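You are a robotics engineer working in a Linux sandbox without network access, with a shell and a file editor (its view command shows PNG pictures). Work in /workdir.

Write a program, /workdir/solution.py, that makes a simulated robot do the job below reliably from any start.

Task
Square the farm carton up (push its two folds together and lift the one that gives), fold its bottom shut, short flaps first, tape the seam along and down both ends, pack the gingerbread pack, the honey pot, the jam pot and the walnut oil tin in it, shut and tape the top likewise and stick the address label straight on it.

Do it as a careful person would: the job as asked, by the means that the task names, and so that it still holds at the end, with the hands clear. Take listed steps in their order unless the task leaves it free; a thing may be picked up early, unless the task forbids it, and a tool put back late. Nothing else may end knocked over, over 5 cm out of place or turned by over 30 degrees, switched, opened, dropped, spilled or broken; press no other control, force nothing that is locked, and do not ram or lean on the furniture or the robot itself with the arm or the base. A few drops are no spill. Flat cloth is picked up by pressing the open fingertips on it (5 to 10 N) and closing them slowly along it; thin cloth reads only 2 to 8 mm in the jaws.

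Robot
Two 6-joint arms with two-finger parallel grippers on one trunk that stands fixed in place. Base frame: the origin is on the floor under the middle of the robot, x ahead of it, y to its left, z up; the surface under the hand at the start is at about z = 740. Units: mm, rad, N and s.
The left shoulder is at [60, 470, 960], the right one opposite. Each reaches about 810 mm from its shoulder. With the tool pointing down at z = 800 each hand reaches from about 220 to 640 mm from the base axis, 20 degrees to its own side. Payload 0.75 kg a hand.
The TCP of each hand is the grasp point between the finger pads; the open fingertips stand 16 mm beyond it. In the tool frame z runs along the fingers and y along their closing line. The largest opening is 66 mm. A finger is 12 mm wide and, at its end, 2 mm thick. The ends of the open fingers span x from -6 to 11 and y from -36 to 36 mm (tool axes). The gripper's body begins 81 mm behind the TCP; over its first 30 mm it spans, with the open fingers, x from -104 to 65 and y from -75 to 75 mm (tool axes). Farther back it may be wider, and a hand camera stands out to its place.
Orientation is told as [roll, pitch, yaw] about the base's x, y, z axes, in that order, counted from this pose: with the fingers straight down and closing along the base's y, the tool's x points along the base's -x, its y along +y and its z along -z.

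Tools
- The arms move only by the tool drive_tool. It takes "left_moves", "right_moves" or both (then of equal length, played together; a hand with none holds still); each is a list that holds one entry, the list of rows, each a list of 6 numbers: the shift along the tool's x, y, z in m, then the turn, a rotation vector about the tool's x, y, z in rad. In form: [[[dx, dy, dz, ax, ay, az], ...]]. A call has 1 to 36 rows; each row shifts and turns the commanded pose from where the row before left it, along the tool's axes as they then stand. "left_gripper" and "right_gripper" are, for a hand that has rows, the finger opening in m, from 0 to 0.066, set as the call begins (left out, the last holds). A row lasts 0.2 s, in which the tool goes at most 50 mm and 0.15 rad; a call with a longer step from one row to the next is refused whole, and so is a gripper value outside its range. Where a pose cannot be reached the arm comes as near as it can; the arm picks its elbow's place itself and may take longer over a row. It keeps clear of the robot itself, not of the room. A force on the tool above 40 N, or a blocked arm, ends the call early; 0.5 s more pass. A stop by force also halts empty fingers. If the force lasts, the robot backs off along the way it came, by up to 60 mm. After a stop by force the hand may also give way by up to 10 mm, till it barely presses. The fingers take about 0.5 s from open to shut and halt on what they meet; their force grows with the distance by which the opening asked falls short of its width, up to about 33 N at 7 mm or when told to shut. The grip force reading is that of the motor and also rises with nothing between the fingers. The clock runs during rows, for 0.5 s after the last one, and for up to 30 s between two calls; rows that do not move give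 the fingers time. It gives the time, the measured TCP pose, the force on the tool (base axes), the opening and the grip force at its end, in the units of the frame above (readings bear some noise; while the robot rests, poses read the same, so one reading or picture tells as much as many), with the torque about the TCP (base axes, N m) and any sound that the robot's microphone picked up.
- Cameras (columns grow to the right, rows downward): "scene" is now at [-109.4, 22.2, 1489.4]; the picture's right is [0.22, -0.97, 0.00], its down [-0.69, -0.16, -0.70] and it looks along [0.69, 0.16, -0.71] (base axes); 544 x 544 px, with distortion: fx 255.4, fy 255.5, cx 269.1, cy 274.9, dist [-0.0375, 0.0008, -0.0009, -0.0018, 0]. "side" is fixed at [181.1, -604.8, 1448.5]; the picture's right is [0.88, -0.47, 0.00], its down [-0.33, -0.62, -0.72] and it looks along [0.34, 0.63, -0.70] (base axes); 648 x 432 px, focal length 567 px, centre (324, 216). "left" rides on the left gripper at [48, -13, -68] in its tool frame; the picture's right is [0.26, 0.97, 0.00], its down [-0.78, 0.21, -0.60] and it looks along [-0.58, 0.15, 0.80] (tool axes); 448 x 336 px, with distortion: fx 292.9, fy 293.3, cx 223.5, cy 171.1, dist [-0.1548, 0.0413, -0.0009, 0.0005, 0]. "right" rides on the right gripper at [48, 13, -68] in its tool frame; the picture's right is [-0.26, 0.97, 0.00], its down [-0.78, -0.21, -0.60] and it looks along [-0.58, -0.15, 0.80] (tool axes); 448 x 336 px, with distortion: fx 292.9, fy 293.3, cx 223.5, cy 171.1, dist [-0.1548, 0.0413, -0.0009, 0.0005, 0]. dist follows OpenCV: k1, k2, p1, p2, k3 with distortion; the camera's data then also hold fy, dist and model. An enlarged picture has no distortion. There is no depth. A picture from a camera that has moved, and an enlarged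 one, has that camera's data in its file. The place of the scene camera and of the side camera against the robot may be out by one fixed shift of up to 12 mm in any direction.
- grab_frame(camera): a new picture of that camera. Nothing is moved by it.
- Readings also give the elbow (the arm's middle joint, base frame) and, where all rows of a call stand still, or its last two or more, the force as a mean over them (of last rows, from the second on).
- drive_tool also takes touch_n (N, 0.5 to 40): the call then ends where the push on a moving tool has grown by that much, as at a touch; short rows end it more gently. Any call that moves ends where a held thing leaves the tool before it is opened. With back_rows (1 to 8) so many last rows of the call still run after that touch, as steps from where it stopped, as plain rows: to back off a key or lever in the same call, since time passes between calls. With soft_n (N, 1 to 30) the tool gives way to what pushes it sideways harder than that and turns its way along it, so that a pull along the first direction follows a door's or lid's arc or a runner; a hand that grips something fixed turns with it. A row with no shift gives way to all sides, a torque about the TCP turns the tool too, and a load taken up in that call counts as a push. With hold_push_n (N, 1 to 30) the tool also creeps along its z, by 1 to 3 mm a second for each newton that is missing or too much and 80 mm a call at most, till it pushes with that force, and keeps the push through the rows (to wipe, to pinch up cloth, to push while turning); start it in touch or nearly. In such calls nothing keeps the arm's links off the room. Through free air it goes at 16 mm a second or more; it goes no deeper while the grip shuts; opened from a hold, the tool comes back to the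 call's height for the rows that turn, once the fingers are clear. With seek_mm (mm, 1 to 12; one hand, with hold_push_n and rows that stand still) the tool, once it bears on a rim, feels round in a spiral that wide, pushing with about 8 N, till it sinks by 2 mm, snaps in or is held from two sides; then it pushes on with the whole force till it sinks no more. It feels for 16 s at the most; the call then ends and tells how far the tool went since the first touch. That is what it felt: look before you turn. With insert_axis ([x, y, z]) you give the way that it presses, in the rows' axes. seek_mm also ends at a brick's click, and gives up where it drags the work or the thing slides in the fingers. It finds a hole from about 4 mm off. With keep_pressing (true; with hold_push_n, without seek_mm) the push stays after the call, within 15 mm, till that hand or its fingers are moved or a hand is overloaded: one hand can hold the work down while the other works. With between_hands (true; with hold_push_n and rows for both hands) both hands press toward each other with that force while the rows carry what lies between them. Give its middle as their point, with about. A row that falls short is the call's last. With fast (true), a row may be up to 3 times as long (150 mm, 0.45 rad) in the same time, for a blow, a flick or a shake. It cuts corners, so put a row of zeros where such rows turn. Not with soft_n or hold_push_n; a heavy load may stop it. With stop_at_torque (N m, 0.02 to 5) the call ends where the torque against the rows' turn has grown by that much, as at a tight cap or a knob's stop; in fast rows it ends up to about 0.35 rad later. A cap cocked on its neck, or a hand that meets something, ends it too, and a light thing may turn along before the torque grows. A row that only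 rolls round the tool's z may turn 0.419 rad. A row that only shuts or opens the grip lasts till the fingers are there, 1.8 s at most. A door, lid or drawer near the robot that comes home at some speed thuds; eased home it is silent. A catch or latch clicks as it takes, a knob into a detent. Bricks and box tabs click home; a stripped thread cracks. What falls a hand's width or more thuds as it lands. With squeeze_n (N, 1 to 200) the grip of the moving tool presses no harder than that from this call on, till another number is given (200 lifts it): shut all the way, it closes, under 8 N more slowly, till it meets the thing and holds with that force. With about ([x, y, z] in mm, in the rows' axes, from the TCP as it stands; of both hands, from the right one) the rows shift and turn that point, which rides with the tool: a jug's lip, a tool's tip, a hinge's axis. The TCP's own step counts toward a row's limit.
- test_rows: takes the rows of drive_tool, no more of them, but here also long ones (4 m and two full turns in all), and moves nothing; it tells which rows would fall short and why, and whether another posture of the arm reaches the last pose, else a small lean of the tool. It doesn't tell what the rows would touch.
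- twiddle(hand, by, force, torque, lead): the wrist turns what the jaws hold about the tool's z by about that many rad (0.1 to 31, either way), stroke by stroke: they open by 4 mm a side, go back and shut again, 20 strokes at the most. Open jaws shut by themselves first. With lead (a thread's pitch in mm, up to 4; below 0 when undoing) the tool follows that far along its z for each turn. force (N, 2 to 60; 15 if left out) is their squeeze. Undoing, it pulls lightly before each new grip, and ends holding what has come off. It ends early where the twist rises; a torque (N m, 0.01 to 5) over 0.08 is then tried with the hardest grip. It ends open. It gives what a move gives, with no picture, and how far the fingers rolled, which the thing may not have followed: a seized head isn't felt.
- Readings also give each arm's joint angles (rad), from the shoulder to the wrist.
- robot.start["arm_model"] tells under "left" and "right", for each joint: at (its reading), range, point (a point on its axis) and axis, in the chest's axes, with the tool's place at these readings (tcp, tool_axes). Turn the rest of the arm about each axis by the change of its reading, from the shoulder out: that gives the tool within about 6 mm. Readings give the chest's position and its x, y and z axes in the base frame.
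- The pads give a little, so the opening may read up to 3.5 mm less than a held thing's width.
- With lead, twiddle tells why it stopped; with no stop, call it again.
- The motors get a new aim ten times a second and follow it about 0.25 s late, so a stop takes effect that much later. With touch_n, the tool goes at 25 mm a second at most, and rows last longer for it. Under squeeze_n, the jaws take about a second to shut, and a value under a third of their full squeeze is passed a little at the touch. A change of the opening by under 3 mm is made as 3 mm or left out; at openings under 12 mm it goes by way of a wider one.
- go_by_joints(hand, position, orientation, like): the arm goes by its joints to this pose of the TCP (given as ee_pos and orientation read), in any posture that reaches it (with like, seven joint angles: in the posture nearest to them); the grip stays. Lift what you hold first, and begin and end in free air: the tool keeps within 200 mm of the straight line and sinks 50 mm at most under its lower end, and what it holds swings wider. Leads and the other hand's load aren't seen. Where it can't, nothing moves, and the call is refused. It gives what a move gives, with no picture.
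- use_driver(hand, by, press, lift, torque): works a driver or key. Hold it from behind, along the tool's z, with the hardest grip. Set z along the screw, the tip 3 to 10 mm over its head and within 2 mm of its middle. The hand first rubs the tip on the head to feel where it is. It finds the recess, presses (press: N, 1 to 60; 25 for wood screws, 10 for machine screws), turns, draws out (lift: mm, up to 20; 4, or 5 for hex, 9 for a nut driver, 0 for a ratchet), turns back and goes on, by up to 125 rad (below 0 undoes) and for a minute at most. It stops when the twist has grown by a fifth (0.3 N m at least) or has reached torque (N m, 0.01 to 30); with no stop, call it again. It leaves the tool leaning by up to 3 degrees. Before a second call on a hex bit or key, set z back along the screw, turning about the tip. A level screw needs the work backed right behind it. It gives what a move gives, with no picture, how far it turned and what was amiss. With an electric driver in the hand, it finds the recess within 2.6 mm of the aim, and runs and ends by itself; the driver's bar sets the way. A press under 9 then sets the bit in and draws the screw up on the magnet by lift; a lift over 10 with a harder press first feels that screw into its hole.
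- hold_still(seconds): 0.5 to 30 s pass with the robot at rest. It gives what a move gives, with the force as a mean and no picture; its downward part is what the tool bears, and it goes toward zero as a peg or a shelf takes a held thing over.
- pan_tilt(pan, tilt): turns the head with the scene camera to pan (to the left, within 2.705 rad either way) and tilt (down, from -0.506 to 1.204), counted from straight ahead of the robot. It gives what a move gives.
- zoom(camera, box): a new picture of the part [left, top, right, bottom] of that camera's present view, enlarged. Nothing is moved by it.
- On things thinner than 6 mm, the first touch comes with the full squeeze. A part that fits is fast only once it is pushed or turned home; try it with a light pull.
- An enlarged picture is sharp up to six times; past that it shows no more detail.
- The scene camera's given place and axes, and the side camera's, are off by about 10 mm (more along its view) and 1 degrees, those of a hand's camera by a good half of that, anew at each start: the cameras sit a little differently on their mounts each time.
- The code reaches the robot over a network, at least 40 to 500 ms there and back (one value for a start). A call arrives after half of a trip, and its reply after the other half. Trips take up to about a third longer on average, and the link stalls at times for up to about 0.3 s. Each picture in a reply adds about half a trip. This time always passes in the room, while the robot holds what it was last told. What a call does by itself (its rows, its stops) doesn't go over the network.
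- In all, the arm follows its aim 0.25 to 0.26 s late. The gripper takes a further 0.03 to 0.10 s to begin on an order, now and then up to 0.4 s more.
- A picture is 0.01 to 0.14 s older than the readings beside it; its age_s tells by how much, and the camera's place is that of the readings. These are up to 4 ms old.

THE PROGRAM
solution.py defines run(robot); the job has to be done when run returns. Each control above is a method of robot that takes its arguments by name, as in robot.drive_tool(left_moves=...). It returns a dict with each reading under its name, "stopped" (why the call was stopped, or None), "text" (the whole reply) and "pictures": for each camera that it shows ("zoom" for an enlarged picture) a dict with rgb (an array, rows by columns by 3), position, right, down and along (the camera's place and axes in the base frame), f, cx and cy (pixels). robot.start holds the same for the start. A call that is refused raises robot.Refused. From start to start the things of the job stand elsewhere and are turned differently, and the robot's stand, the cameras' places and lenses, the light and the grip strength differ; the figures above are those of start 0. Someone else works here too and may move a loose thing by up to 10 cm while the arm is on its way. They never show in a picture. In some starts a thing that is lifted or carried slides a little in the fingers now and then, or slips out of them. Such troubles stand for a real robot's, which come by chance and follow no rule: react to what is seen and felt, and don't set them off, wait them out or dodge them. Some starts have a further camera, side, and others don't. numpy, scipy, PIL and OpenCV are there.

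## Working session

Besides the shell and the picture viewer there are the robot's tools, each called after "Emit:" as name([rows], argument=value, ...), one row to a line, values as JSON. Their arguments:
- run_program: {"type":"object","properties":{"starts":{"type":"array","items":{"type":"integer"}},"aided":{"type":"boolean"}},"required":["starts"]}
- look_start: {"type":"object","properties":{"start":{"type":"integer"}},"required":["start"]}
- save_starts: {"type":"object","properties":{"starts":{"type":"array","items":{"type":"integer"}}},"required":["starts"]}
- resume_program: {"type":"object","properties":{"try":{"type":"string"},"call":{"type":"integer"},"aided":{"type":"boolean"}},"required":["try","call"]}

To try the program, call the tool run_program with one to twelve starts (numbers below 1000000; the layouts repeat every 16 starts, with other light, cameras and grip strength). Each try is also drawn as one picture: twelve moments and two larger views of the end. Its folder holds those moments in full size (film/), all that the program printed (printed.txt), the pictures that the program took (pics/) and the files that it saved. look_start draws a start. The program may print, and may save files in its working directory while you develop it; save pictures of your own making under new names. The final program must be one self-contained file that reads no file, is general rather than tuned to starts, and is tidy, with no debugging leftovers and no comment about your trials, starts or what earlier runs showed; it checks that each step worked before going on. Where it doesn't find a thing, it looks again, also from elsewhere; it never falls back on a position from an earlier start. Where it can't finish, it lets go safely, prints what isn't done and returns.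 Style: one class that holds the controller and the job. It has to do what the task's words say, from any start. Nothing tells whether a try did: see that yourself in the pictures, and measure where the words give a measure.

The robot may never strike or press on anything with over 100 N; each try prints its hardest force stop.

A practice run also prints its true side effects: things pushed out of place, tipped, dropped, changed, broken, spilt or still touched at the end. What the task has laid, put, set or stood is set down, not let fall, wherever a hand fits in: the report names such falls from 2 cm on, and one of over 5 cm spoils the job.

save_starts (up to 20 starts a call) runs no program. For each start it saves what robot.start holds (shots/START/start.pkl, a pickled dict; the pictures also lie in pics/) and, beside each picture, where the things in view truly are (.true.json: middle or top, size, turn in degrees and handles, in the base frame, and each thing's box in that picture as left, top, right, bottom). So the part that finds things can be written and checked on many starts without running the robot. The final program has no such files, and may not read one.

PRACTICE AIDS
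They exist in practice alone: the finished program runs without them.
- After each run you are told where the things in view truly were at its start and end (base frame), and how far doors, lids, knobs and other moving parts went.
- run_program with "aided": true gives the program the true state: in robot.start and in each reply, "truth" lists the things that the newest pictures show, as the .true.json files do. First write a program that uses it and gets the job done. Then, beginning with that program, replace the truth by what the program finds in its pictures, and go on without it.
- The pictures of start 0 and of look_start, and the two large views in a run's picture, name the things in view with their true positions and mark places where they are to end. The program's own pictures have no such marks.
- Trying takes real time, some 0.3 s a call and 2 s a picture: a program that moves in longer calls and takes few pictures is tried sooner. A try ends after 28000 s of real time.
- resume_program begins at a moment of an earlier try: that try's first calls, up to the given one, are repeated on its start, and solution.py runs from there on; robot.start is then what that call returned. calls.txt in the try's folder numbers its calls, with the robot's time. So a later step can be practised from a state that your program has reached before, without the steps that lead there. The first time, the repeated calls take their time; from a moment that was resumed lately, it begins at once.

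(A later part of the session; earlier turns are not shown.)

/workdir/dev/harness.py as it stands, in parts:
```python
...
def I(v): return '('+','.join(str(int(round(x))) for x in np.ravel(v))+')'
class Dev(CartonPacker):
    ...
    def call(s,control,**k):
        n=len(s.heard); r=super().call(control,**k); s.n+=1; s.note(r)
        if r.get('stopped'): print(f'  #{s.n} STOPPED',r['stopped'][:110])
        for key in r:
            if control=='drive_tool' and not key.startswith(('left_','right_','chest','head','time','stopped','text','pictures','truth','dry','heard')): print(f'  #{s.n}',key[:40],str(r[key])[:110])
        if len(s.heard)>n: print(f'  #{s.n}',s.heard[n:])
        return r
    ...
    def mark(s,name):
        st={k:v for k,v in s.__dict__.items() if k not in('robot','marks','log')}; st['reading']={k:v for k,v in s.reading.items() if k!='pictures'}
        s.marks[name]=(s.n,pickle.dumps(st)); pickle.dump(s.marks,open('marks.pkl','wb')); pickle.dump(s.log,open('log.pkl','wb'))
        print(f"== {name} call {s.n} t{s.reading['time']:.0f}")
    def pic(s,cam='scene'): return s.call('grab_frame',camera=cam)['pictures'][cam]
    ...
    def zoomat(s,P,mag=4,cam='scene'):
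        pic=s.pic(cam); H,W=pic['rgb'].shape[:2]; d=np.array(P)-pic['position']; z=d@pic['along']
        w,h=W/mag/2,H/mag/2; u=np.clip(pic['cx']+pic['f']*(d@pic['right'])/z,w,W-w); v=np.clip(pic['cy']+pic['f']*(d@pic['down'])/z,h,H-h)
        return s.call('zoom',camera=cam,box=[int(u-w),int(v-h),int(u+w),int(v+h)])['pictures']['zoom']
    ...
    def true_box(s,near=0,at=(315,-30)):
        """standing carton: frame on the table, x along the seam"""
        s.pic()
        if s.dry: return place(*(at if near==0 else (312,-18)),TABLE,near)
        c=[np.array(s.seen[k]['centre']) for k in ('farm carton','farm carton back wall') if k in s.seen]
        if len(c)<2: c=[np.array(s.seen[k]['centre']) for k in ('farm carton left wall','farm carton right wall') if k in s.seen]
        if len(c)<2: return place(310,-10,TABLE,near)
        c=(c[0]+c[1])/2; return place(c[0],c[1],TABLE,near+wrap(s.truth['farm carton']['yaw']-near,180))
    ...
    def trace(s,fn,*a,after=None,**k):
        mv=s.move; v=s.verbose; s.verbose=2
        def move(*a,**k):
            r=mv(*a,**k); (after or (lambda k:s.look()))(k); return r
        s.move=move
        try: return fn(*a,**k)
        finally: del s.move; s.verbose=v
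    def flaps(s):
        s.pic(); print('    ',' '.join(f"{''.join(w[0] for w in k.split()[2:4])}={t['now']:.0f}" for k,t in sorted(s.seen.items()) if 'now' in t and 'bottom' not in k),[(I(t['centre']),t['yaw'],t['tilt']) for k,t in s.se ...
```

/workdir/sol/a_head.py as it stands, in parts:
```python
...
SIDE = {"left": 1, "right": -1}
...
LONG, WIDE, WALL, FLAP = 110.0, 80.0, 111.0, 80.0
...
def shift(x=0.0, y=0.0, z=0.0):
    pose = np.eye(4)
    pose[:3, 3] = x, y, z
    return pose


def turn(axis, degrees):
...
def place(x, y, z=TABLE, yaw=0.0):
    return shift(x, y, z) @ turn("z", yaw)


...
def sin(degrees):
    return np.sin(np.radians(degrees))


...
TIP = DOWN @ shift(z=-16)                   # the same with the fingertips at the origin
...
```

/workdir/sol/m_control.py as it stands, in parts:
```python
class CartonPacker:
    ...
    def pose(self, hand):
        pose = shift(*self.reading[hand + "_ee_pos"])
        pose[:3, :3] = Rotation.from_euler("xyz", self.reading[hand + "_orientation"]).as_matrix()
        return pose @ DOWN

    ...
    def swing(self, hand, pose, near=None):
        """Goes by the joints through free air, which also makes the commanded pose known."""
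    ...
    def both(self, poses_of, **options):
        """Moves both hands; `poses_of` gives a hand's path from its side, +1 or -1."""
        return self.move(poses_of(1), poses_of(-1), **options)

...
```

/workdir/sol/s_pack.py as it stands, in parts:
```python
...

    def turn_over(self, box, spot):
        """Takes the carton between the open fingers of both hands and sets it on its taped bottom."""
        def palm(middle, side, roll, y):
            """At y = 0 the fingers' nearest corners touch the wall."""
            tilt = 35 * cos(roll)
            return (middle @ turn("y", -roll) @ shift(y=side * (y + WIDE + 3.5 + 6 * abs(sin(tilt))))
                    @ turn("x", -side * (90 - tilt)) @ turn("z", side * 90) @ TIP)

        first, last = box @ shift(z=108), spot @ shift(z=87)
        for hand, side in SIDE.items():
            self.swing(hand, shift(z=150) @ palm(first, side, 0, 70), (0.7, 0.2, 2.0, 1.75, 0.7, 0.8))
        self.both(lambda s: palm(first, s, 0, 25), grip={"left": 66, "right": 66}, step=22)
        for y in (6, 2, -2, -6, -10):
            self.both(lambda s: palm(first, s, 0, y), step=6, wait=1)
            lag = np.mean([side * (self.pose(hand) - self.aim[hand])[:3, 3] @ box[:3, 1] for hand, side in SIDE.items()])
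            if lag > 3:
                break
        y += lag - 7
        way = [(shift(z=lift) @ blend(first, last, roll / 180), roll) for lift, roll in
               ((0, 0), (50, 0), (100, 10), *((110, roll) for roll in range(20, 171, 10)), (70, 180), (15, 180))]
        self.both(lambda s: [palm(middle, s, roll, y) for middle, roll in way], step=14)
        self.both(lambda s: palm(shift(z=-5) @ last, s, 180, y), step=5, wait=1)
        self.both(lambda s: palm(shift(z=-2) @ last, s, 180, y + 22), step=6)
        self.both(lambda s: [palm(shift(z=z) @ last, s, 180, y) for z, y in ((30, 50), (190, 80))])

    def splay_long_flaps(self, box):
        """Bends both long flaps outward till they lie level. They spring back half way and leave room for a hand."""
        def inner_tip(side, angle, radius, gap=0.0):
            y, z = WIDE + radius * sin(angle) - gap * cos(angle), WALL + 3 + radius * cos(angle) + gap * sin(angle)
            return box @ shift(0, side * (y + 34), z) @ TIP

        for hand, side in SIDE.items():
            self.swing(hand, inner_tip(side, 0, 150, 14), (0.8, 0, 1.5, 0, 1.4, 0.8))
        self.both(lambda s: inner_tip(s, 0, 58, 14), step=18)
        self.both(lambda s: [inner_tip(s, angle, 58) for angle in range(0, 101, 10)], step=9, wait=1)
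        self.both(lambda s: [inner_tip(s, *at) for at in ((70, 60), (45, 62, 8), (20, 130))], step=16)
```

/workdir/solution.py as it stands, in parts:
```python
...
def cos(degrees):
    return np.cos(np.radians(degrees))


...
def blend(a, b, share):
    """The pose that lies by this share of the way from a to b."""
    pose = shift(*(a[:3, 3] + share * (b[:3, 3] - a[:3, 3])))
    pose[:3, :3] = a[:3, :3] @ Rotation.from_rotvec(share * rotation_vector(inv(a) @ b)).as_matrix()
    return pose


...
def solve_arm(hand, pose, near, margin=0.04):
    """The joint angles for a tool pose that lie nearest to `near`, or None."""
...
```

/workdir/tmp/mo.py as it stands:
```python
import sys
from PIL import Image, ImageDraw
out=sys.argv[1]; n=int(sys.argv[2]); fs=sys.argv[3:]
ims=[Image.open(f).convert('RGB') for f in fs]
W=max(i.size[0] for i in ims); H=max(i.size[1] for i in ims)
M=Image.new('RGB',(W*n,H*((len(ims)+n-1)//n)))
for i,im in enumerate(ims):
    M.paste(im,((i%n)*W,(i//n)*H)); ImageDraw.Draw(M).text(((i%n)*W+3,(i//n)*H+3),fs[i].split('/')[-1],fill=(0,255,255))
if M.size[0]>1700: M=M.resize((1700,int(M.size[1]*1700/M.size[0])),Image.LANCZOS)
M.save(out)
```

View /workdir/tmp/m.png

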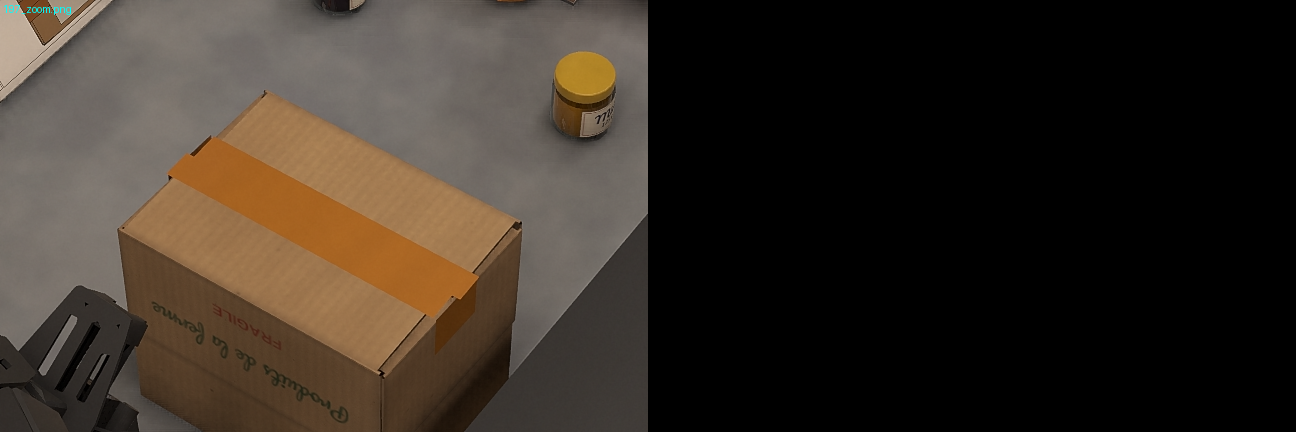

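```bash
cd /workdir; python3 - <<'E'
p='dev/harness.py'; s=open(p).read()
s=s.replace("('left_','right_','chest'","('left','right','stops so','chest'")
s+='''    def slow(s,every=4,cam=None):
        """splits the drive calls and reports after each part"""
        call=s.call
        def part(control,**k):
            if control!='drive_tool': return call(control,**k)
            hs=[h for h in SIDE if h+'_moves' in k]; n=len(k[hs[0]+'_moves'][0])
            for i in range(0,n,every):
                r=call(control,**{**k,**{h+'_moves':[k[h+'_moves'][0][i:i+every]] for h in hs}})
                if n>every:
                    print('  ',s.n,*[I(s.pose(h)[:3,3])+I(s.reading[h+'_wrist_force']) for h in hs],end=''); s.flaps()
                    if cam: s.pic(cam)
                if r['stopped']: break
            return r
        s.call=part
'''
open(p,'w').write(s)
E
dev/b 12 <<'E'
def run(robot):
    d=Dev(robot,'064_start12','bottom'); d.verbose=1
    d.slow(6,'side'); d.turn_over(d.true_box(),place(315,-30))
E
```

```text
dry ok
resume 064_start12 154
```

Emit:
resume_program(try="064_start12", call=154, aided=true)

```text
start 12: the program ran to its end; ended at 348 s after 40 calls; force stops 1, the hardest at 40 N; side effects: fp carton front bottom is still touched; picture: runs/067_start12/film.png
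truly, at the start (base frame, mm): farm carton middle [400.0, -40.0, 742.0], turned -90.0 degrees; gingerbread pack middle [360.0, 322.0, 761.0], turned -69.0 degrees; farm carton inside top [350.0, -40.0, 823.0], turned -90.0 degrees; honey pot middle [310.0, -380.0, 769.0], turned -90.0 degrees; jam pot middle [384.0, -382.0, 769.0], turned -62.0 degrees; walnut oil tin middle [252.0, 181.0, 774.0], turned 102.0 degrees; address label middle [498.0, 200.0, 815.0], turned -90.0 degrees; label feeder middle [531.0, 200.0, 777.0], turned -90.0 degrees; farm carton left wall middle [400.0, -10.0, 748.0], turned to 2.0 degrees (shut 90.0, open 0.0); farm carton left bottom flap middle [308.0, -10.0, 748.0], turned to 0.0 degrees (shut 90.0, open 0.0); farm carton left top flap middle [492.0, -10.0, 748.0], turned to 0.0 degrees (shut 90.0, open 0.0); farm carton front bottom flap middle [304.0, -40.0, 742.0], turned to 0.0 degrees (shut 90.0, open 0.0); farm carton front top flap middle [496.0, -40.0, 742.0], turned to 0.0 degrees (shut 90.0, open 0.0); farm carton back bottom flap middle [304.0, -200.0, 751.0], turned to 0.0 degrees (shut 90.0, open 0.0); farm carton back wall middle [400.0, -200.0, 751.0], turned to 178.0 degrees (shut 90.0, open 0.0); farm carton back top flap middle [496.0, -200.0, 751.0], turned to 0.0 degrees (shut 90.0, open 0.0)
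truly, at the end (base frame, mm): farm carton middle [381.0, -116.0, 876.0], turned 7.0 degrees; gingerbread pack middle [360.0, 322.0, 761.0], turned -69.0 degrees; farm carton inside top [371.0, -34.0, 926.0], turned 7.0 degrees; honey pot middle [310.0, -380.0, 769.0], turned -90.0 degrees; jam pot middle [559.0, -379.0, 769.0], turned -63.0 degrees; walnut oil tin middle [252.0, 181.0, 774.0], turned 102.0 degrees; address label middle [498.0, 200.0, 815.0], turned -90.0 degrees; farm carton front bottom flap middle [376.0, -75.0, 932.0], turned to 90.1 degrees (shut 90.0, open 0.0); farm carton left bottom flap middle [304.0, -43.0, 928.0], turned to 89.8 degrees (shut 90.0, open 0.0); farm carton back wall middle [369.0, 48.0, 876.0], turned to 92.4 degrees (shut 90.0, open 0.0); farm carton back top flap middle [369.0, 47.0, 780.0], turned to 0.6 degrees (shut 90.0, open 0.0); farm carton left wall middle [263.0, -46.0, 876.0], turned to 87.6 degrees (shut 90.0, open 0.0); farm carton back bottom flap middle [373.0, 7.0, 932.0], turned to 90.1 degrees (shut 90.0, open 0.0); farm carton left top flap middle [263.0, -46.0, 784.0], turned to 0.0 degrees (shut 90.0, open 0.0); farm carton right bottom flap middle [445.0, -24.0, 928.0], turned to 89.8 degrees (shut 90.0, open 0.0); farm carton right wall middle [486.0, -21.0, 876.0], turned to 87.6 degrees (shut 90.0, open 0.0)
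truly, parts that move: farm carton left wall turns from 90 (shut) to 0 (open) degrees: 2 at the start, 2 to 87.6 on the way, 87.6 at the end; farm carton left bottom flap turns from 90 (shut) to 0 (open) degrees: 0 at the start, 0 to 90 on the way, 89.8 at the end; farm carton left top flap turns from 90 (shut) to 0 (open) degrees: 0 at the start, 0 to 0 on the way, 0 at the end; farm carton front bottom flap turns from 90 (shut) to 0 (open) degrees: 0 at the start, 0 to 90.2 on the way, 90.1 at the end; farm carton front top flap turns from 90 (shut) to 0 (open) degrees: 0 at the start, 0 to 0 on the way, 0 at the end; farm carton back bottom flap turns from 90 (shut) to 0 (open) degrees: 0 at the start, 0 to 90.3 on the way, 90.1 at the end; farm carton back wall turns from 90 (shut) to 0 (open) degrees: 178 at the start, 92.4 to 178 on the way, 92.4 at the end; farm carton back top flap turns from 90 (shut) to 0 (open) degrees: 0 at the start, -0.7 to 1.9 on the way, 0.6 at the end
   158 (318,102,894)(1,2,3) (322,-172,893)(1,-1,4)     bt=-1 bw=92 lt=0 lw=88 rw=88 [('(319,-117,876)', 1.0, 90)]
   161 (319,90,857)(-5,6,4) (321,-161,855)(-5,-4,3)     bt=-1 bw=92 lt=0 lw=88 rw=88 [('(319,-117,876)', 1.0, 90)]
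   166 (326,69,914)(9,4,-4) (326,-140,914)(7,-5,-4)     bt=-0 bw=92 lt=0 lw=88 rw=88 [('(317,-119,876)', -1.0, 90)]
   169 (315,65,962)(7,-6,-2) (318,-133,962)(7,4,-2)     bt=-0 bw=92 lt=0 lw=88 rw=88 [('(319,-119,876)', 1.0, 90)]
   172 (314,65,966)(-4,6,15) (318,-134,965)(-4,-8,16)     bt=-0 bw=92 lt=0 lw=88 rw=88 [('(328,-119,876)', 1.0, 90)]
   175 (319,68,967)(-12,20,19) (318,-133,968)(-14,-18,24)     bt=1 bw=92 lt=0 lw=88 rw=88 [('(338,-117,876)', 3.0, 90)]
   178 (321,67,968)(-12,14,21) (318,-130,969)(-16,-14,27)     bt=2 bw=92 lt=0 lw=88 rw=88 [('(347,-115,876)', 4.0, 90)]
   181 (321,66,967)(-6,5,9) (322,-128,971)(-9,-7,16)     bt=1 bw=92 lt=0 lw=88 rw=88 [('(366,-115,876)', 5.0, 90)]
   184 (318,68,948)(9,-6,-3) (316,-125,966)(1,1,13)     bt=1 bw=92 lt=0 lw=88 rw=88 [('(378,-115,876)', 6.0, 90)]
   187 (313,69,906)(1,-1,4) (325,-117,951)(3,1,40)     bt=1 bw=92 lt=0 lw=88 rw=88 [('(381,-115,876)', 7.0, 90)]
   190 (314,68,859)(1,1,3) (336,-102,950)(-7,-8,38)     bt=1 bw=92 lt=0 lw=88 rw=88 [('(381,-115,876)', 7.0, 90)]
  #193 STOPPED stopped in row 3 (right hand): the force on the tool passed its limit at 40 N (the readings are from after the
#193 l p(314,68,852) e(0,0,0) r(0,0,0) F(3,-4,-4) w65.9
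#193 r p(338,-101,950) e(0,0,0) r(0,0,0) F(0,2,2) w65.8
     bb=90 bt=1 bw=92 fb=90 lb=90 lt=0 lw=88 rb=90 rw=88 ('(381,-116,876)', 7.0, 90)
```

```bash
cd /workdir; ls runs/067_start12/pics/*side.png | tail -12 | head -4; python3 tmp/mo.py tmp/m.png 2 $(ls runs/067_start12/pics/*side.png | tail -11 | head -4)
```

```text
runs/067_start12/pics/203_side.png
runs/067_start12/pics/206_side.png
runs/067_start12/pics/211_side.png
runs/067_start12/pics/214_side.png
```

View /workdir/tmp/m.png

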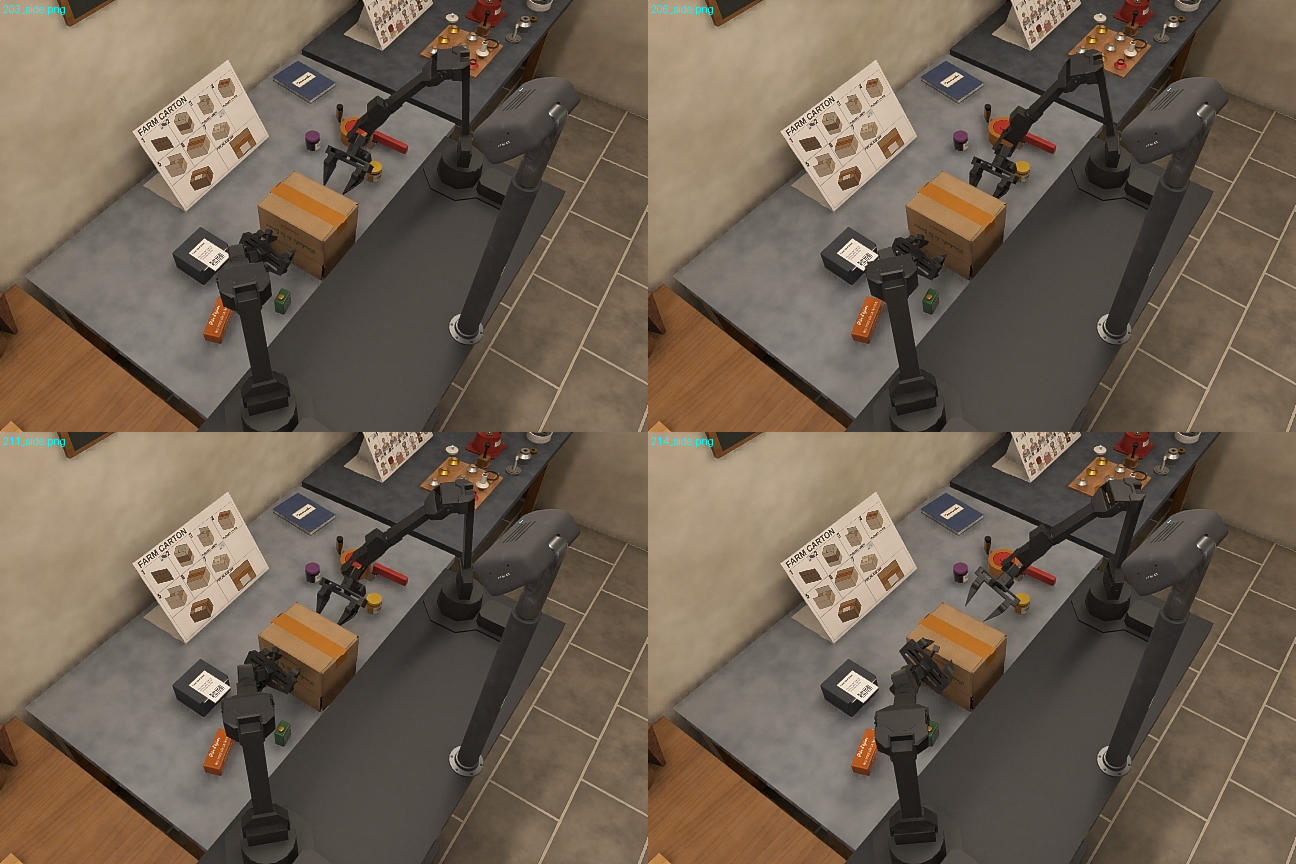

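```bash
cd /workdir; sed -i 's/y += lag - 7/y += lag - 13/; s/palm(first, s, 0, 25), grip={"left": 66, "right": 66}/palm(first, s, 0, 25), grip={"left": 40, "right": 40}/; s/for y in (6, 2, -2, -6, -10)/for y in (8, 4, 0, -4, -8)/; s/180, y + 22)/180, y + 28)/' sol/s_pack.py
dev/b 12 <<'E'
def run(robot):
    d=Dev(robot,'064_start12','bottom'); d.verbose=1
    d.slow(9); d.turn_over(d.true_box(),place(315,-30)); del d.call; d.flaps(); d.mark('over')
    d.zoomat((300,-30,850),4)
    if not d.dry and d.seen['farm carton']['centre'][2]>810: return
    d.trace(d.splay_long_flaps,d.true_box(),after=lambda k:d.flaps()); d.mark('splayed')
    d.zoomat((300,-30,850),3,'side')
E
```

```text
dry ok
resume 064_start12 154
```

Emit:
resume_program(try="064_start12", call=154, aided=true)

```text
start 12: the program ran to its end; ended at 331 s after 14 calls; force stops 1, the hardest at 40 N; side effects: fp carton is still touched; fp carton back is still touched; picture: runs/068_start12/film.png
truly, at the start (base frame, mm): farm carton middle [400.0, -40.0, 742.0], turned -90.0 degrees; gingerbread pack middle [360.0, 322.0, 761.0], turned -69.0 degrees; farm carton inside top [350.0, -40.0, 823.0], turned -90.0 degrees; honey pot middle [310.0, -380.0, 769.0], turned -90.0 degrees; jam pot middle [384.0, -382.0, 769.0], turned -62.0 degrees; walnut oil tin middle [252.0, 181.0, 774.0], turned 102.0 degrees; address label middle [498.0, 200.0, 815.0], turned -90.0 degrees; label feeder middle [531.0, 200.0, 777.0], turned -90.0 degrees; farm carton left wall middle [400.0, -10.0, 748.0], turned to 2.0 degrees (shut 90.0, open 0.0); farm carton left bottom flap middle [308.0, -10.0, 748.0], turned to 0.0 degrees (shut 90.0, open 0.0); farm carton left top flap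 middle [492.0, -10.0, 748.0], turned to 0.0 degrees (shut 90.0, open 0.0); farm carton front bottom flap middle [304.0, -40.0, 742.0], turned to 0.0 degrees (shut 90.0, open 0.0); farm carton front top flap middle [496.0, -40.0, 742.0], turned to 0.0 degrees (shut 90.0, open 0.0); farm carton back bottom flap middle [304.0, -200.0, 751.0], turned to 0.0 degrees (shut 90.0, open 0.0); farm carton back wall middle [400.0, -200.0, 751.0], turned to 178.0 degrees (shut 90.0, open 0.0); farm carton back top flap middle [496.0, -200.0, 751.0], turned to 0.0 degrees (shut 90.0, open 0.0)
truly, at the end (base frame, mm): farm carton middle [333.0, -116.0, 876.0], turned 2.0 degrees; gingerbread pack middle [360.0, 322.0, 761.0], turned -69.0 degrees; farm carton inside top [330.0, -35.0, 926.0], turned 2.0 degrees; honey pot middle [310.0, -380.0, 769.0], turned -90.0 degrees; jam pot middle [559.0, -379.0, 769.0], turned -63.0 degrees; walnut oil tin middle [252.0, 181.0, 774.0], turned 102.0 degrees; address label middle [498.0, 200.0, 815.0], turned -90.0 degrees; farm carton back bottom flap middle [335.0, 7.0, 932.0], turned to 90.2 degrees (shut 90.0, open 0.0); farm carton front bottom flap middle [331.0, -76.0, 932.0], turned to 90.1 degrees (shut 90.0, open 0.0); farm carton back wall middle [333.0, 47.0, 876.0], turned to 92.4 degrees (shut 90.0, open 0.0); farm carton left bottom flap middle [262.0, -39.0, 928.0], turned to 89.9 degrees (shut 90.0, open 0.0); farm carton right bottom flap middle [404.0, -31.0, 928.0], turned to 89.9 degrees (shut 90.0, open 0.0); farm carton left wall middle [221.0, -38.0, 876.0], turned to 87.6 degrees (shut 90.0, open 0.0); farm carton back top flap middle [333.0, 46.0, 780.0], turned to 1.8 degrees (shut 90.0, open 0.0); farm carton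 front top flap middle [333.0, -117.0, 780.0], turned to -0.3 degrees (shut 90.0, open 0.0); farm carton right wall middle [445.0, -31.0, 876.0], turned to 87.6 degrees (shut 90.0, open 0.0)
truly, parts that move: farm carton left wall turns from 90 (shut) to 0 (open) degrees: 2 at the start, 2 to 87.6 on the way, 87.6 at the end; farm carton left bottom flap turns from 90 (shut) to 0 (open) degrees: 0 at the start, 0 to 90 on the way, 89.9 at the end; farm carton left top flap turns from 90 (shut) to 0 (open) degrees: 0 at the start, 0 to 0 on the way, -0 at the end; farm carton front bottom flap turns from 90 (shut) to 0 (open) degrees: 0 at the start, 0 to 90.2 on the way, 90.1 at the end; farm carton front top flap turns from 90 (shut) to 0 (open) degrees: 0 at the start, -0.3 to 0 on the way, -0.3 at the end; farm carton back bottom flap turns from 90 (shut) to 0 (open) degrees: 0 at the start, 0 to 90.3 on the way, 90.2 at the end; farm carton back wall turns from 90 (shut) to 0 (open) degrees: 178 at the start, 92.4 to 178 on the way, 92.4 at the end; farm carton back top flap turns from 90 (shut) to 0 (open) degrees: 0 at the start, -0.7 to 3.5 on the way, 1.8 at the end
   162 (327,68,945)(9,12,-4) (328,-138,948)(7,-16,-4)     bt=-0 bw=92 lt=0 lw=88 rw=88 [('(322,-120,885)', 2.0, 92)]
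   164 (332,73,955)(3,22,10) (333,-141,954)(3,-23,10)     bt=4 bw=92 lt=0 lw=88 rw=88 [('(334,-118,884)', 2.0, 90)]
  #166 STOPPED stopped in row 7 (left hand): the force on the tool passed its limit at 40 N (the readings are from after the 
   166 (332,73,950)(7,-2,-3) (334,-139,952)(5,-2,-2)     bt=2 bw=92 lt=-0 lw=88 rw=88 [('(333,-116,876)', 2.0, 90)]
#167 l p(332,73,950) e(0,0,0) r(0,0,0) F(7,-2,-3) w39.8
#167 r p(334,-139,952) e(0,0,0) r(0,0,0) F(5,-2,-2) w39.2
     bb=90 bt=2 bw=92 fb=90 lb=90 lt=-0 lw=88 rb=90 rw=88 ('(333,-116,876)', 2.0, 90)
```

```bash
cd /workdir; dev/b 12 <<'E'
def run(robot):
    d=Dev(robot,'064_start12','bottom'); d.verbose=1; box=d.true_box()
    def palm(m,side,tilt,y): return m@shift(y=side*(y+WIDE+3.5+11*abs(sin(tilt))))@turn('x',-side*(90-tilt))@turn('z',side*90)@TIP
    def rep(t):
        print(t,*[I(d.pose(h)[:3,3])+I(d.pose(h)[:3,3]-d.aim[h][:3,3])+I(d.reading[h+'_wrist_force']) for h in SIDE],end=''); d.pic(); print([(I(t['centre']),t['yaw'],t['tilt']) for k,t in d.seen.items() if k=='farm carton'])
    m=box@shift(z=130)
    for hand,side in SIDE.items(): d.swing(hand,shift(z=150)@palm(m,side,35,70),(0.7,0.2,2.0,1.75,0.7,0.8))
    for tilt,w in ((35,40),(15,40),(0,40),(0,0)):
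        m=d.true_box()@shift(z=130)
        d.both(lambda s:palm(m,s,tilt,20),grip={'left':w,'right':w},step=22)
        d.both(lambda s:palm(m,s,tilt,-11),step=5,wait=1); rep(f'{tilt} {w} press')
        d.both(lambda s:palm(shift(z=20)@m,s,tilt,-11),step=4,wait=1); rep('   20')
        d.both(lambda s:palm(shift(z=40)@m,s,tilt,-11),step=4,wait=1); rep('   40')
        d.both(lambda s:palm(m,s,tilt,-11),step=8); d.both(lambda s:palm(m,s,tilt,20),step=8)
E
```

```text
dry ok
resume 064_start12 154
```

Emit:
resume_program(try="064_start12", call=154, aided=true)

```text
start 12: the program ran to its end; ended at 335 s after 17 calls; force stops 1, the hardest at 41 N; side effects: fp carton is still touched; fp carton back is still touched; picture: runs/069_start12/film.png
truly, at the start (base frame, mm): farm carton middle [400.0, -40.0, 742.0], turned -90.0 degrees; gingerbread pack middle [360.0, 322.0, 761.0], turned -69.0 degrees; farm carton inside top [350.0, -40.0, 823.0], turned -90.0 degrees; honey pot middle [310.0, -380.0, 769.0], turned -90.0 degrees; jam pot middle [384.0, -382.0, 769.0], turned -62.0 degrees; walnut oil tin middle [252.0, 181.0, 774.0], turned 102.0 degrees; address label middle [498.0, 200.0, 815.0], turned -90.0 degrees; label feeder middle [531.0, 200.0, 777.0], turned -90.0 degrees; farm carton left wall middle [400.0, -10.0, 748.0], turned to 2.0 degrees (shut 90.0, open 0.0); farm carton left bottom flap middle [308.0, -10.0, 748.0], turned to 0.0 degrees (shut 90.0, open 0.0); farm carton left top flap middle [492.0, -10.0, 748.0], turned to 0.0 degrees (shut 90.0, open 0.0); farm carton front bottom flap middle [304.0, -40.0, 742.0], turned to 0.0 degrees (shut 90.0, open 0.0); farm carton front top flap middle [496.0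, -40.0, 742.0], turned to 0.0 degrees (shut 90.0, open 0.0); farm carton back bottom flap middle [304.0, -200.0, 751.0], turned to 0.0 degrees (shut 90.0, open 0.0); farm carton back wall middle [400.0, -200.0, 751.0], turned to 178.0 degrees (shut 90.0, open 0.0); farm carton back top flap middle [496.0, -200.0, 751.0], turned to 0.0 degrees (shut 90.0, open 0.0)
truly, at the end (base frame, mm): farm carton middle [327.0, -120.0, 876.0], turned -3.0 degrees; gingerbread pack middle [360.0, 322.0, 761.0], turned -69.0 degrees; farm carton inside top [331.0, -38.0, 926.0], turned -3.0 degrees; honey pot middle [310.0, -380.0, 769.0], turned -90.0 degrees; jam pot middle [559.0, -379.0, 769.0], turned -63.0 degrees; walnut oil tin middle [252.0, 181.0, 774.0], turned 102.0 degrees; address label middle [498.0, 200.0, 815.0], turned -90.0 degrees; farm carton back wall middle [341.0, 43.0, 877.0], turned to 92.4 degrees (shut 90.0, open 0.0); farm carton front bottom flap middle [329.0, -79.0, 932.0], turned to 90.1 degrees (shut 90.0, open 0.0); farm carton back bottom flap middle [339.0, 2.0, 932.0], turned to 90.2 degrees (shut 90.0, open 0.0); farm carton front top flap middle [327.0, -119.0, 780.0], turned to 1.2 degrees (shut 90.0, open 0.0); farm carton back top flap middle [341.0, 43.0, 780.0], turned to -0.3 degrees (shut 90.0, open 0.0); farm carton left bottom flap middle [263.0, -37.0, 928.0], turned to 89.9 degrees (shut 90.0, open 0.0); farm carton right bottom flap middle [405.0, -40.0, 928.0], turned to 89.9 degrees (shut 90.0, open 0.0); farm carton left wall middle [222.0, -33.0, 876.0], turned to 87.6 degrees (shut 90.0, open 0.0); farm carton right wall middle [446.0, -43.0, 876.0], turned to 87.6 degrees (shut 90.0, open 0.0)
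truly, parts that move: farm carton left wall turns from 90 (shut) to 0 (open) degrees: 2 at the start, 2 to 87.6 on the way, 87.6 at the end; farm carton left bottom flap turns from 90 (shut) to 0 (open) degrees: 0 at the start, 0 to 90 on the way, 89.9 at the end; farm carton left top flap turns from 90 (shut) to 0 (open) degrees: 0 at the start, 0 to 0 on the way, 0 at the end; farm carton front bottom flap turns from 90 (shut) to 0 (open) degrees: 0 at the start, 0 to 90.2 on the way, 90.1 at the end; farm carton front top flap turns from 90 (shut) to 0 (open) degrees: 0 at the start, 0 to 1.2 on the way, 1.2 at the end; farm carton back bottom flap turns from 90 (shut) to 0 (open) degrees: 0 at the start, 0 to 90.3 on the way, 90.2 at the end; farm carton back wall turns from 90 (shut) to 0 (open) degrees: 178 at the start, 92.4 to 178 on the way, 92.4 at the end; farm carton back top flap turns from 90 (shut) to 0 (open) degrees: 0 at the start, -0.7 to 0 on the way, -0.3 at the end
35 40 press (328,69,870)(9,12,-9)(-8,29,4) (331,-140,871)(8,-13,-8)(-6,-28,3)[('(317,-118,876)', -1.0, 90)]
   20 (329,69,890)(9,12,-9)(0,20,-7) (330,-139,891)(8,-12,-8)(0,-20,-7)[('(317,-118,876)', -1.0, 90)]
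   40 (330,69,910)(10,12,-9)(0,21,-5) (329,-138,912)(6,-11,-7)(-1,-20,-6)[('(317,-118,877)', -1.0, 90)]
  #170 STOPPED stopped in row 8 (left hand): the force on the tool passed its limit at 41 N (the readings are from after the 
#170 l p(338,69,874) e(0,0,0) r(0,0,0) F(1,1,1) w39.8
#170 r p(330,-142,873) e(0,0,0) r(0,0,0) F(0,-1,-1) w39.8
     bb=90 bt=-0 bw=92 fb=90 lb=90 lt=0 lw=88 rb=90 rw=88 ('(327,-120,876)', -3.0, 90)
```

```bash
cd /workdir
dev/b 12 <<'E'
def run(robot):
    d=Dev(robot,'064_start12','bottom'); d.verbose=1; box=d.true_box(); d.lenient=1
    def rep(t):
        print(t,*[I(d.pose(h)[:3,3])+I(d.pose(h)[:3,3]-d.aim[h][:3,3])+I(d.reading[h+'_wrist_force']) for h in SIDE],end=''); d.pic(); print([(I(t['centre']),t['yaw'],t['tilt']) for k,t in d.seen.items() if k=='farm carton'])
    def flat(w): return lambda m,s,y: m@shift(0,s*(y+WIDE+3.5),-45)@turn('x',-s*90)@turn('z',s*90)@TIP
    def edge(lean,w,z): return lambda m,s,y: m@shift(0,s*(y+WIDE+3.5),z)@turn('x',-s*lean)@TIP@shift(y=-s*w/2)
    for name,f,w,near in (('flat40',flat(40),40,(0.7,0.2,2.0,1.75,0.7,0.8)),('flat0',flat(0),0,(0.7,0.2,2.0,1.75,0.7,0.8)),('shut45',edge(45,0,-45),0,(0.8,0,1.5,0,1.4,0.8)),('pad25',edge(25,66,-15),66,(0.8,0,1.5,0,1.4,0.8))):
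        m=d.true_box()@shift(z=195)
        for hand,side in SIDE.items(): d.swing(hand,shift(z=110)@f(m,side,40),near)
        d.both(lambda s:f(m,s,15),grip={'left':w,'right':w},step=22)
        d.both(lambda s:f(m,s,-8),step=5,wait=1); rep(name)
        d.both(lambda s:f(shift(z=25)@m,s,-8),step=5,wait=1); rep('   25')
        d.both(lambda s:f(m,s,-8),step=8); d.both(lambda s:[f(m,s,20),shift(z=110)@f(m,s,40)],step=14)
E
```

```text
dry ok
resume 064_start12 154
```

Emit:
resume_program(try="064_start12", call=154, aided=true)

```text
start 12: the program ran to its end; ended at 372 s after 41 calls; force stops 2, the hardest at 40 N; side effects: none; picture: runs/070_start12/film.png
truly, at the start (base frame, mm): farm carton middle [400.0, -40.0, 742.0], turned -90.0 degrees; gingerbread pack middle [360.0, 322.0, 761.0], turned -69.0 degrees; farm carton inside top [350.0, -40.0, 823.0], turned -90.0 degrees; honey pot middle [310.0, -380.0, 769.0], turned -90.0 degrees; jam pot middle [384.0, -382.0, 769.0], turned -62.0 degrees; walnut oil tin middle [252.0, 181.0, 774.0], turned 102.0 degrees; address label middle [498.0, 200.0, 815.0], turned -90.0 degrees; label feeder middle [531.0, 200.0, 777.0], turned -90.0 degrees; farm carton left wall middle [400.0, -10.0, 748.0], turned to 2.0 degrees (shut 90.0, open 0.0); farm carton left bottom flap middle [308.0, -10.0, 748.0], turned to 0.0 degrees (shut 90.0, open 0.0); farm carton left top flap middle [492.0, -10.0, 748.0], turned to 0.0 degrees (shut 90.0, open 0.0); farm carton front bottom flap middle [304.0, -40.0, 742.0], turned to 0.0 degrees (shut 90.0, open 0.0); farm carton front top flap middle [496.0, -40.0, 742.0], turned to 0.0 degrees (shut 90.0, open 0.0); farm carton back bottom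 flap middle [304.0, -200.0, 751.0], turned to 0.0 degrees (shut 90.0, open 0.0); farm carton back wall middle [400.0, -200.0, 751.0], turned to 178.0 degrees (shut 90.0, open 0.0); farm carton back top flap middle [496.0, -200.0, 751.0], turned to 0.0 degrees (shut 90.0, open 0.0)
truly, at the end (base frame, mm): farm carton middle [365.0, -113.0, 876.0], turned 13.0 degrees; gingerbread pack middle [360.0, 322.0, 761.0], turned -69.0 degrees; farm carton inside top [347.0, -33.0, 926.0], turned 13.0 degrees; honey pot middle [310.0, -380.0, 769.0], turned -90.0 degrees; jam pot middle [559.0, -379.0, 769.0], turned -63.0 degrees; walnut oil tin middle [252.0, 181.0, 774.0], turned 102.0 degrees; address label middle [498.0, 200.0, 815.0], turned -90.0 degrees; farm carton back bottom flap middle [344.0, 8.0, 932.0], turned to 90.1 degrees (shut 90.0, open 0.0); farm carton front bottom flap middle [356.0, -73.0, 932.0], turned to 90.1 degrees (shut 90.0, open 0.0); farm carton right bottom flap middle [419.0, -16.0, 928.0], turned to 89.8 degrees (shut 90.0, open 0.0); farm carton back wall middle [335.0, 48.0, 876.0], turned to 92.4 degrees (shut 90.0, open 0.0); farm carton left bottom flap middle [281.0, -50.0, 928.0], turned to 89.8 degrees (shut 90.0, open 0.0); farm carton right wall middle [459.0, -8.0, 876.0], turned to 87.6 degrees (shut 90.0, open 0.0); farm carton left wall middle [241.0, -57.0, 876.0], turned to 87.6 degrees (shut 90.0, open 0.0); farm carton back top flap middle [335.0, 47.0, 780.0], turned to 0.7 degrees (shut 90.0, open 0.0); farm carton front top flap middle [365.0, -112.0, 780.0], turned to 1.1 degrees (shut 90.0, open 0.0)
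truly, parts that move: farm carton left wall turns from 90 (shut) to 0 (open) degrees: 2 at the start, 2 to 87.6 on the way, 87.6 at the end; farm carton left bottom flap turns from 90 (shut) to 0 (open) degrees: 0 at the start, 0 to 90 on the way, 89.8 at the end; farm carton left top flap turns from 90 (shut) to 0 (open) degrees: 0 at the start, 0 to 0 on the way, 0 at the end; farm carton front bottom flap turns from 90 (shut) to 0 (open) degrees: 0 at the start, 0 to 90.2 on the way, 90.1 at the end; farm carton front top flap turns from 90 (shut) to 0 (open) degrees: 0 at the start, 0 to 1.1 on the way, 1.1 at the end; farm carton back bottom flap turns from 90 (shut) to 0 (open) degrees: 0 at the start, 0 to 90.3 on the way, 90.1 at the end; farm carton back wall turns from 90 (shut) to 0 (open) degrees: 178 at the start, 92.4 to 178 on the way, 92.4 at the end; farm carton back top flap turns from 90 (shut) to 0 (open) degrees: 0 at the start, -0.7 to 2.6 on the way, 0.7 at the end
  #160 STOPPED stopped in row 6 (left hand): the force on the tool passed its limit at 40 N (the readings are from after the 
flat40 (333,69,890)(0,0,0)(-1,2,2) (335,-139,889)(0,0,0)(-1,-2,-1)[('(330,-118,876)', 0.0, 90)]
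   25 (332,69,916)(13,12,1)(8,20,-9) (334,-139,916)(11,-12,1)(2,-23,-9)[('(330,-119,903)', 0.0, 90)]
  #170 STOPPED stopped in row 6 (left hand): the force on the tool passed its limit at 40 N (the readings are from after the 
flat0 (334,64,889)(0,0,0)(1,0,2) (346,-143,889)(0,0,0)(1,-1,-1)[('(343,-122,876)', 4.0, 90)]
   25 (334,64,916)(8,11,1)(5,21,-9) (341,-142,916)(13,-14,2)(6,-25,-9)[('(338,-122,904)', 2.0, 90)]
shut45 (335,55,901)(5,9,0)(-12,31,10) (341,-137,900)(7,-10,-2)(-8,-28,8)[('(336,-124,876)', 1.0, 90)]
   25 (333,55,916)(2,9,-11)(-2,13,-8) (340,-136,923)(7,-9,-3)(1,-13,-6)[('(335,-123,900)', 2.0, 93)]
pad25 (338,25,948)(2,5,0)(-10,19,2) (367,-89,949)(7,-6,0)(-8,-17,1)[('(368,-113,876)', 14.0, 90)]
   25 (338,24,968)(1,5,-5)(0,7,-7) (365,-89,972)(5,-7,-2)(1,-6,-6)[('(366,-114,899)', 13.0, 91)]
```

```bash
cd /workdir
python3 - <<'E'
p='sol/s_pack.py'; s=open(p).read()
i=s.index("    def turn_over"); j=s.index("    def splay_long")
s=s[:i]+'''    def turn_over(self, box, spot):
        """Takes the carton between the fingertips of both hands and sets it on its taped bottom."""
        def tips(middle, side, roll, y):
            """At y = 0 they touch the wall. The wrists are raised while the carton is near the table."""
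            return (middle @ turn("y", -roll) @ shift(y=side * (y + WIDE + 5 + 3 * sin(roll) ** 2))
                    @ turn("x", -side * (90 - 42 * cos(roll))) @ TIP)

        first, last = box @ shift(z=117), spot @ shift(z=78)
        for hand, side in SIDE.items():
            self.swing(hand, shift(z=150) @ tips(first, side, 0, 70), (0.7, 0.2, 2.0, 1.75, 0.7, 2.2))
        self.both(lambda s: tips(first, s, 0, 25), grip={"left": 0, "right": 0}, step=22)
        for y in (6, 2, -2, -6, -10):
            self.both(lambda s: tips(first, s, 0, y), step=6, wait=1)
            lag = np.mean([side * (self.pose(hand) - self.aim[hand])[:3, 3] @ box[:3, 1] for hand, side in SIDE.items()])
            if lag > 3:
                break
        y += lag - 9
        way = [(shift(z=lift) @ blend(first, last, roll / 180), roll) for lift, roll in
               ((0, 0), (50, 0), (100, 10), *((110, roll) for roll in range(20, 171, 10)), (70, 180), (15, 180))]
        self.both(lambda s: [tips(middle, s, roll, y) for middle, roll in way], step=14)
        self.both(lambda s: tips(shift(z=-5) @ last, s, 180, y), step=5, wait=1)
        self.both(lambda s: tips(shift(z=-2) @ last, s, 180, y + 28), step=6)
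        self.both(lambda s: [tips(shift(z=z) @ last, s, 180, y) for z, y in ((30, 50), (190, 80))])

'''+s[j:]
open(p,'w').write(s)
E
cat > tmp/t3.py <<'E'
import runpy,numpy as np
np.set_printoptions(precision=2,suppress=True,linewidth=200)
G=runpy.run_path('solution.py'); globals().update(G)
for hand in SIDE:
  s=SIDE[hand]
  for roll in (0,180):
    for sense in (1,-1):
     for q in (np.array([0.5,0,1.5,1.7,1,0]),np.array([0.5,0,1.5,-1.4,-1,0])):
      out=[]; worst=0; Q=[]
      for th in np.linspace(0,180,37):
        z=np.interp(th,[0,20,160,180],[857,960,930,818]); al=42*cos(th)
        P=shift(315,-30,z)@turn('y',sense*th)@shift(y=s*80)@turn('x',-s*(90-al))@turn('z',roll)@TIP
        n=solve_arm(hand,P,q)
        if n is None: out.append(th); continue
        if th>0: worst=max(worst,abs(n-q).max())
        q=n; Q.append(q)
      if worst<1: print(hand,roll,sense,'fail',out,'step',round(worst,2),Q[0],Q[18],Q[-1])
E
python3 tmp/t3.py
```

```text
left 0 1 fail [] step 0.37 [ 0.79  0.35  2.04  1.44  0.55 -0.43] [0.68 0.44 2.2  2.18 1.26 0.41] [0.79 0.45 2.05 1.62 0.55 2.5 ]
left 0 -1 fail [] step 0.44 [ 0.79  0.35  2.04 -1.7  -0.55  2.71] [ 0.68  0.44  2.2  -0.96 -1.26  0.41] [ 0.79  0.45  2.05 -1.52 -0.55 -0.64]
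left 180 1 fail [] step 0.37 [ 0.79  0.35  2.04 -1.7  -0.55 -0.43] [ 0.68  0.44  2.2  -0.96 -1.26  0.41] [ 0.79  0.45  2.05 -1.52 -0.55  2.5 ]
left 180 -1 fail [] step 0.44 [0.79 0.35 2.04 1.44 0.55 2.71] [0.68 0.44 2.2  2.18 1.26 0.41] [ 0.79  0.45  2.05  1.62  0.55 -0.64]
right 0 1 fail [] step 0.3 [ 0.66  0.26  2.2   1.46  0.63 -0.57] [0.51 0.38 2.33 2.04 1.36 0.39] [0.66 0.38 2.21 1.63 0.63 2.36]
right 0 -1 fail [] step 0.33 [ 0.66  0.26  2.2  -1.68 -0.63  2.57] [ 0.51  0.38  2.33 -1.1  -1.36  0.39] [ 0.66  0.38  2.21 -1.51 -0.63 -0.78]
right 180 1 fail [] step 0.3 [ 0.66  0.26  2.2  -1.68 -0.63 -0.57] [ 0.51  0.38  2.33 -1.1  -1.36  0.39] [ 0.66  0.38  2.21 -1.51 -0.63  2.36]
right 180 -1 fail [] step 0.33 [0.66 0.26 2.2  1.46 0.63 2.57] [0.51 0.38 2.33 2.04 1.36 0.39] [ 0.66  0.38  2.21  1.63  0.63 -0.78]
```

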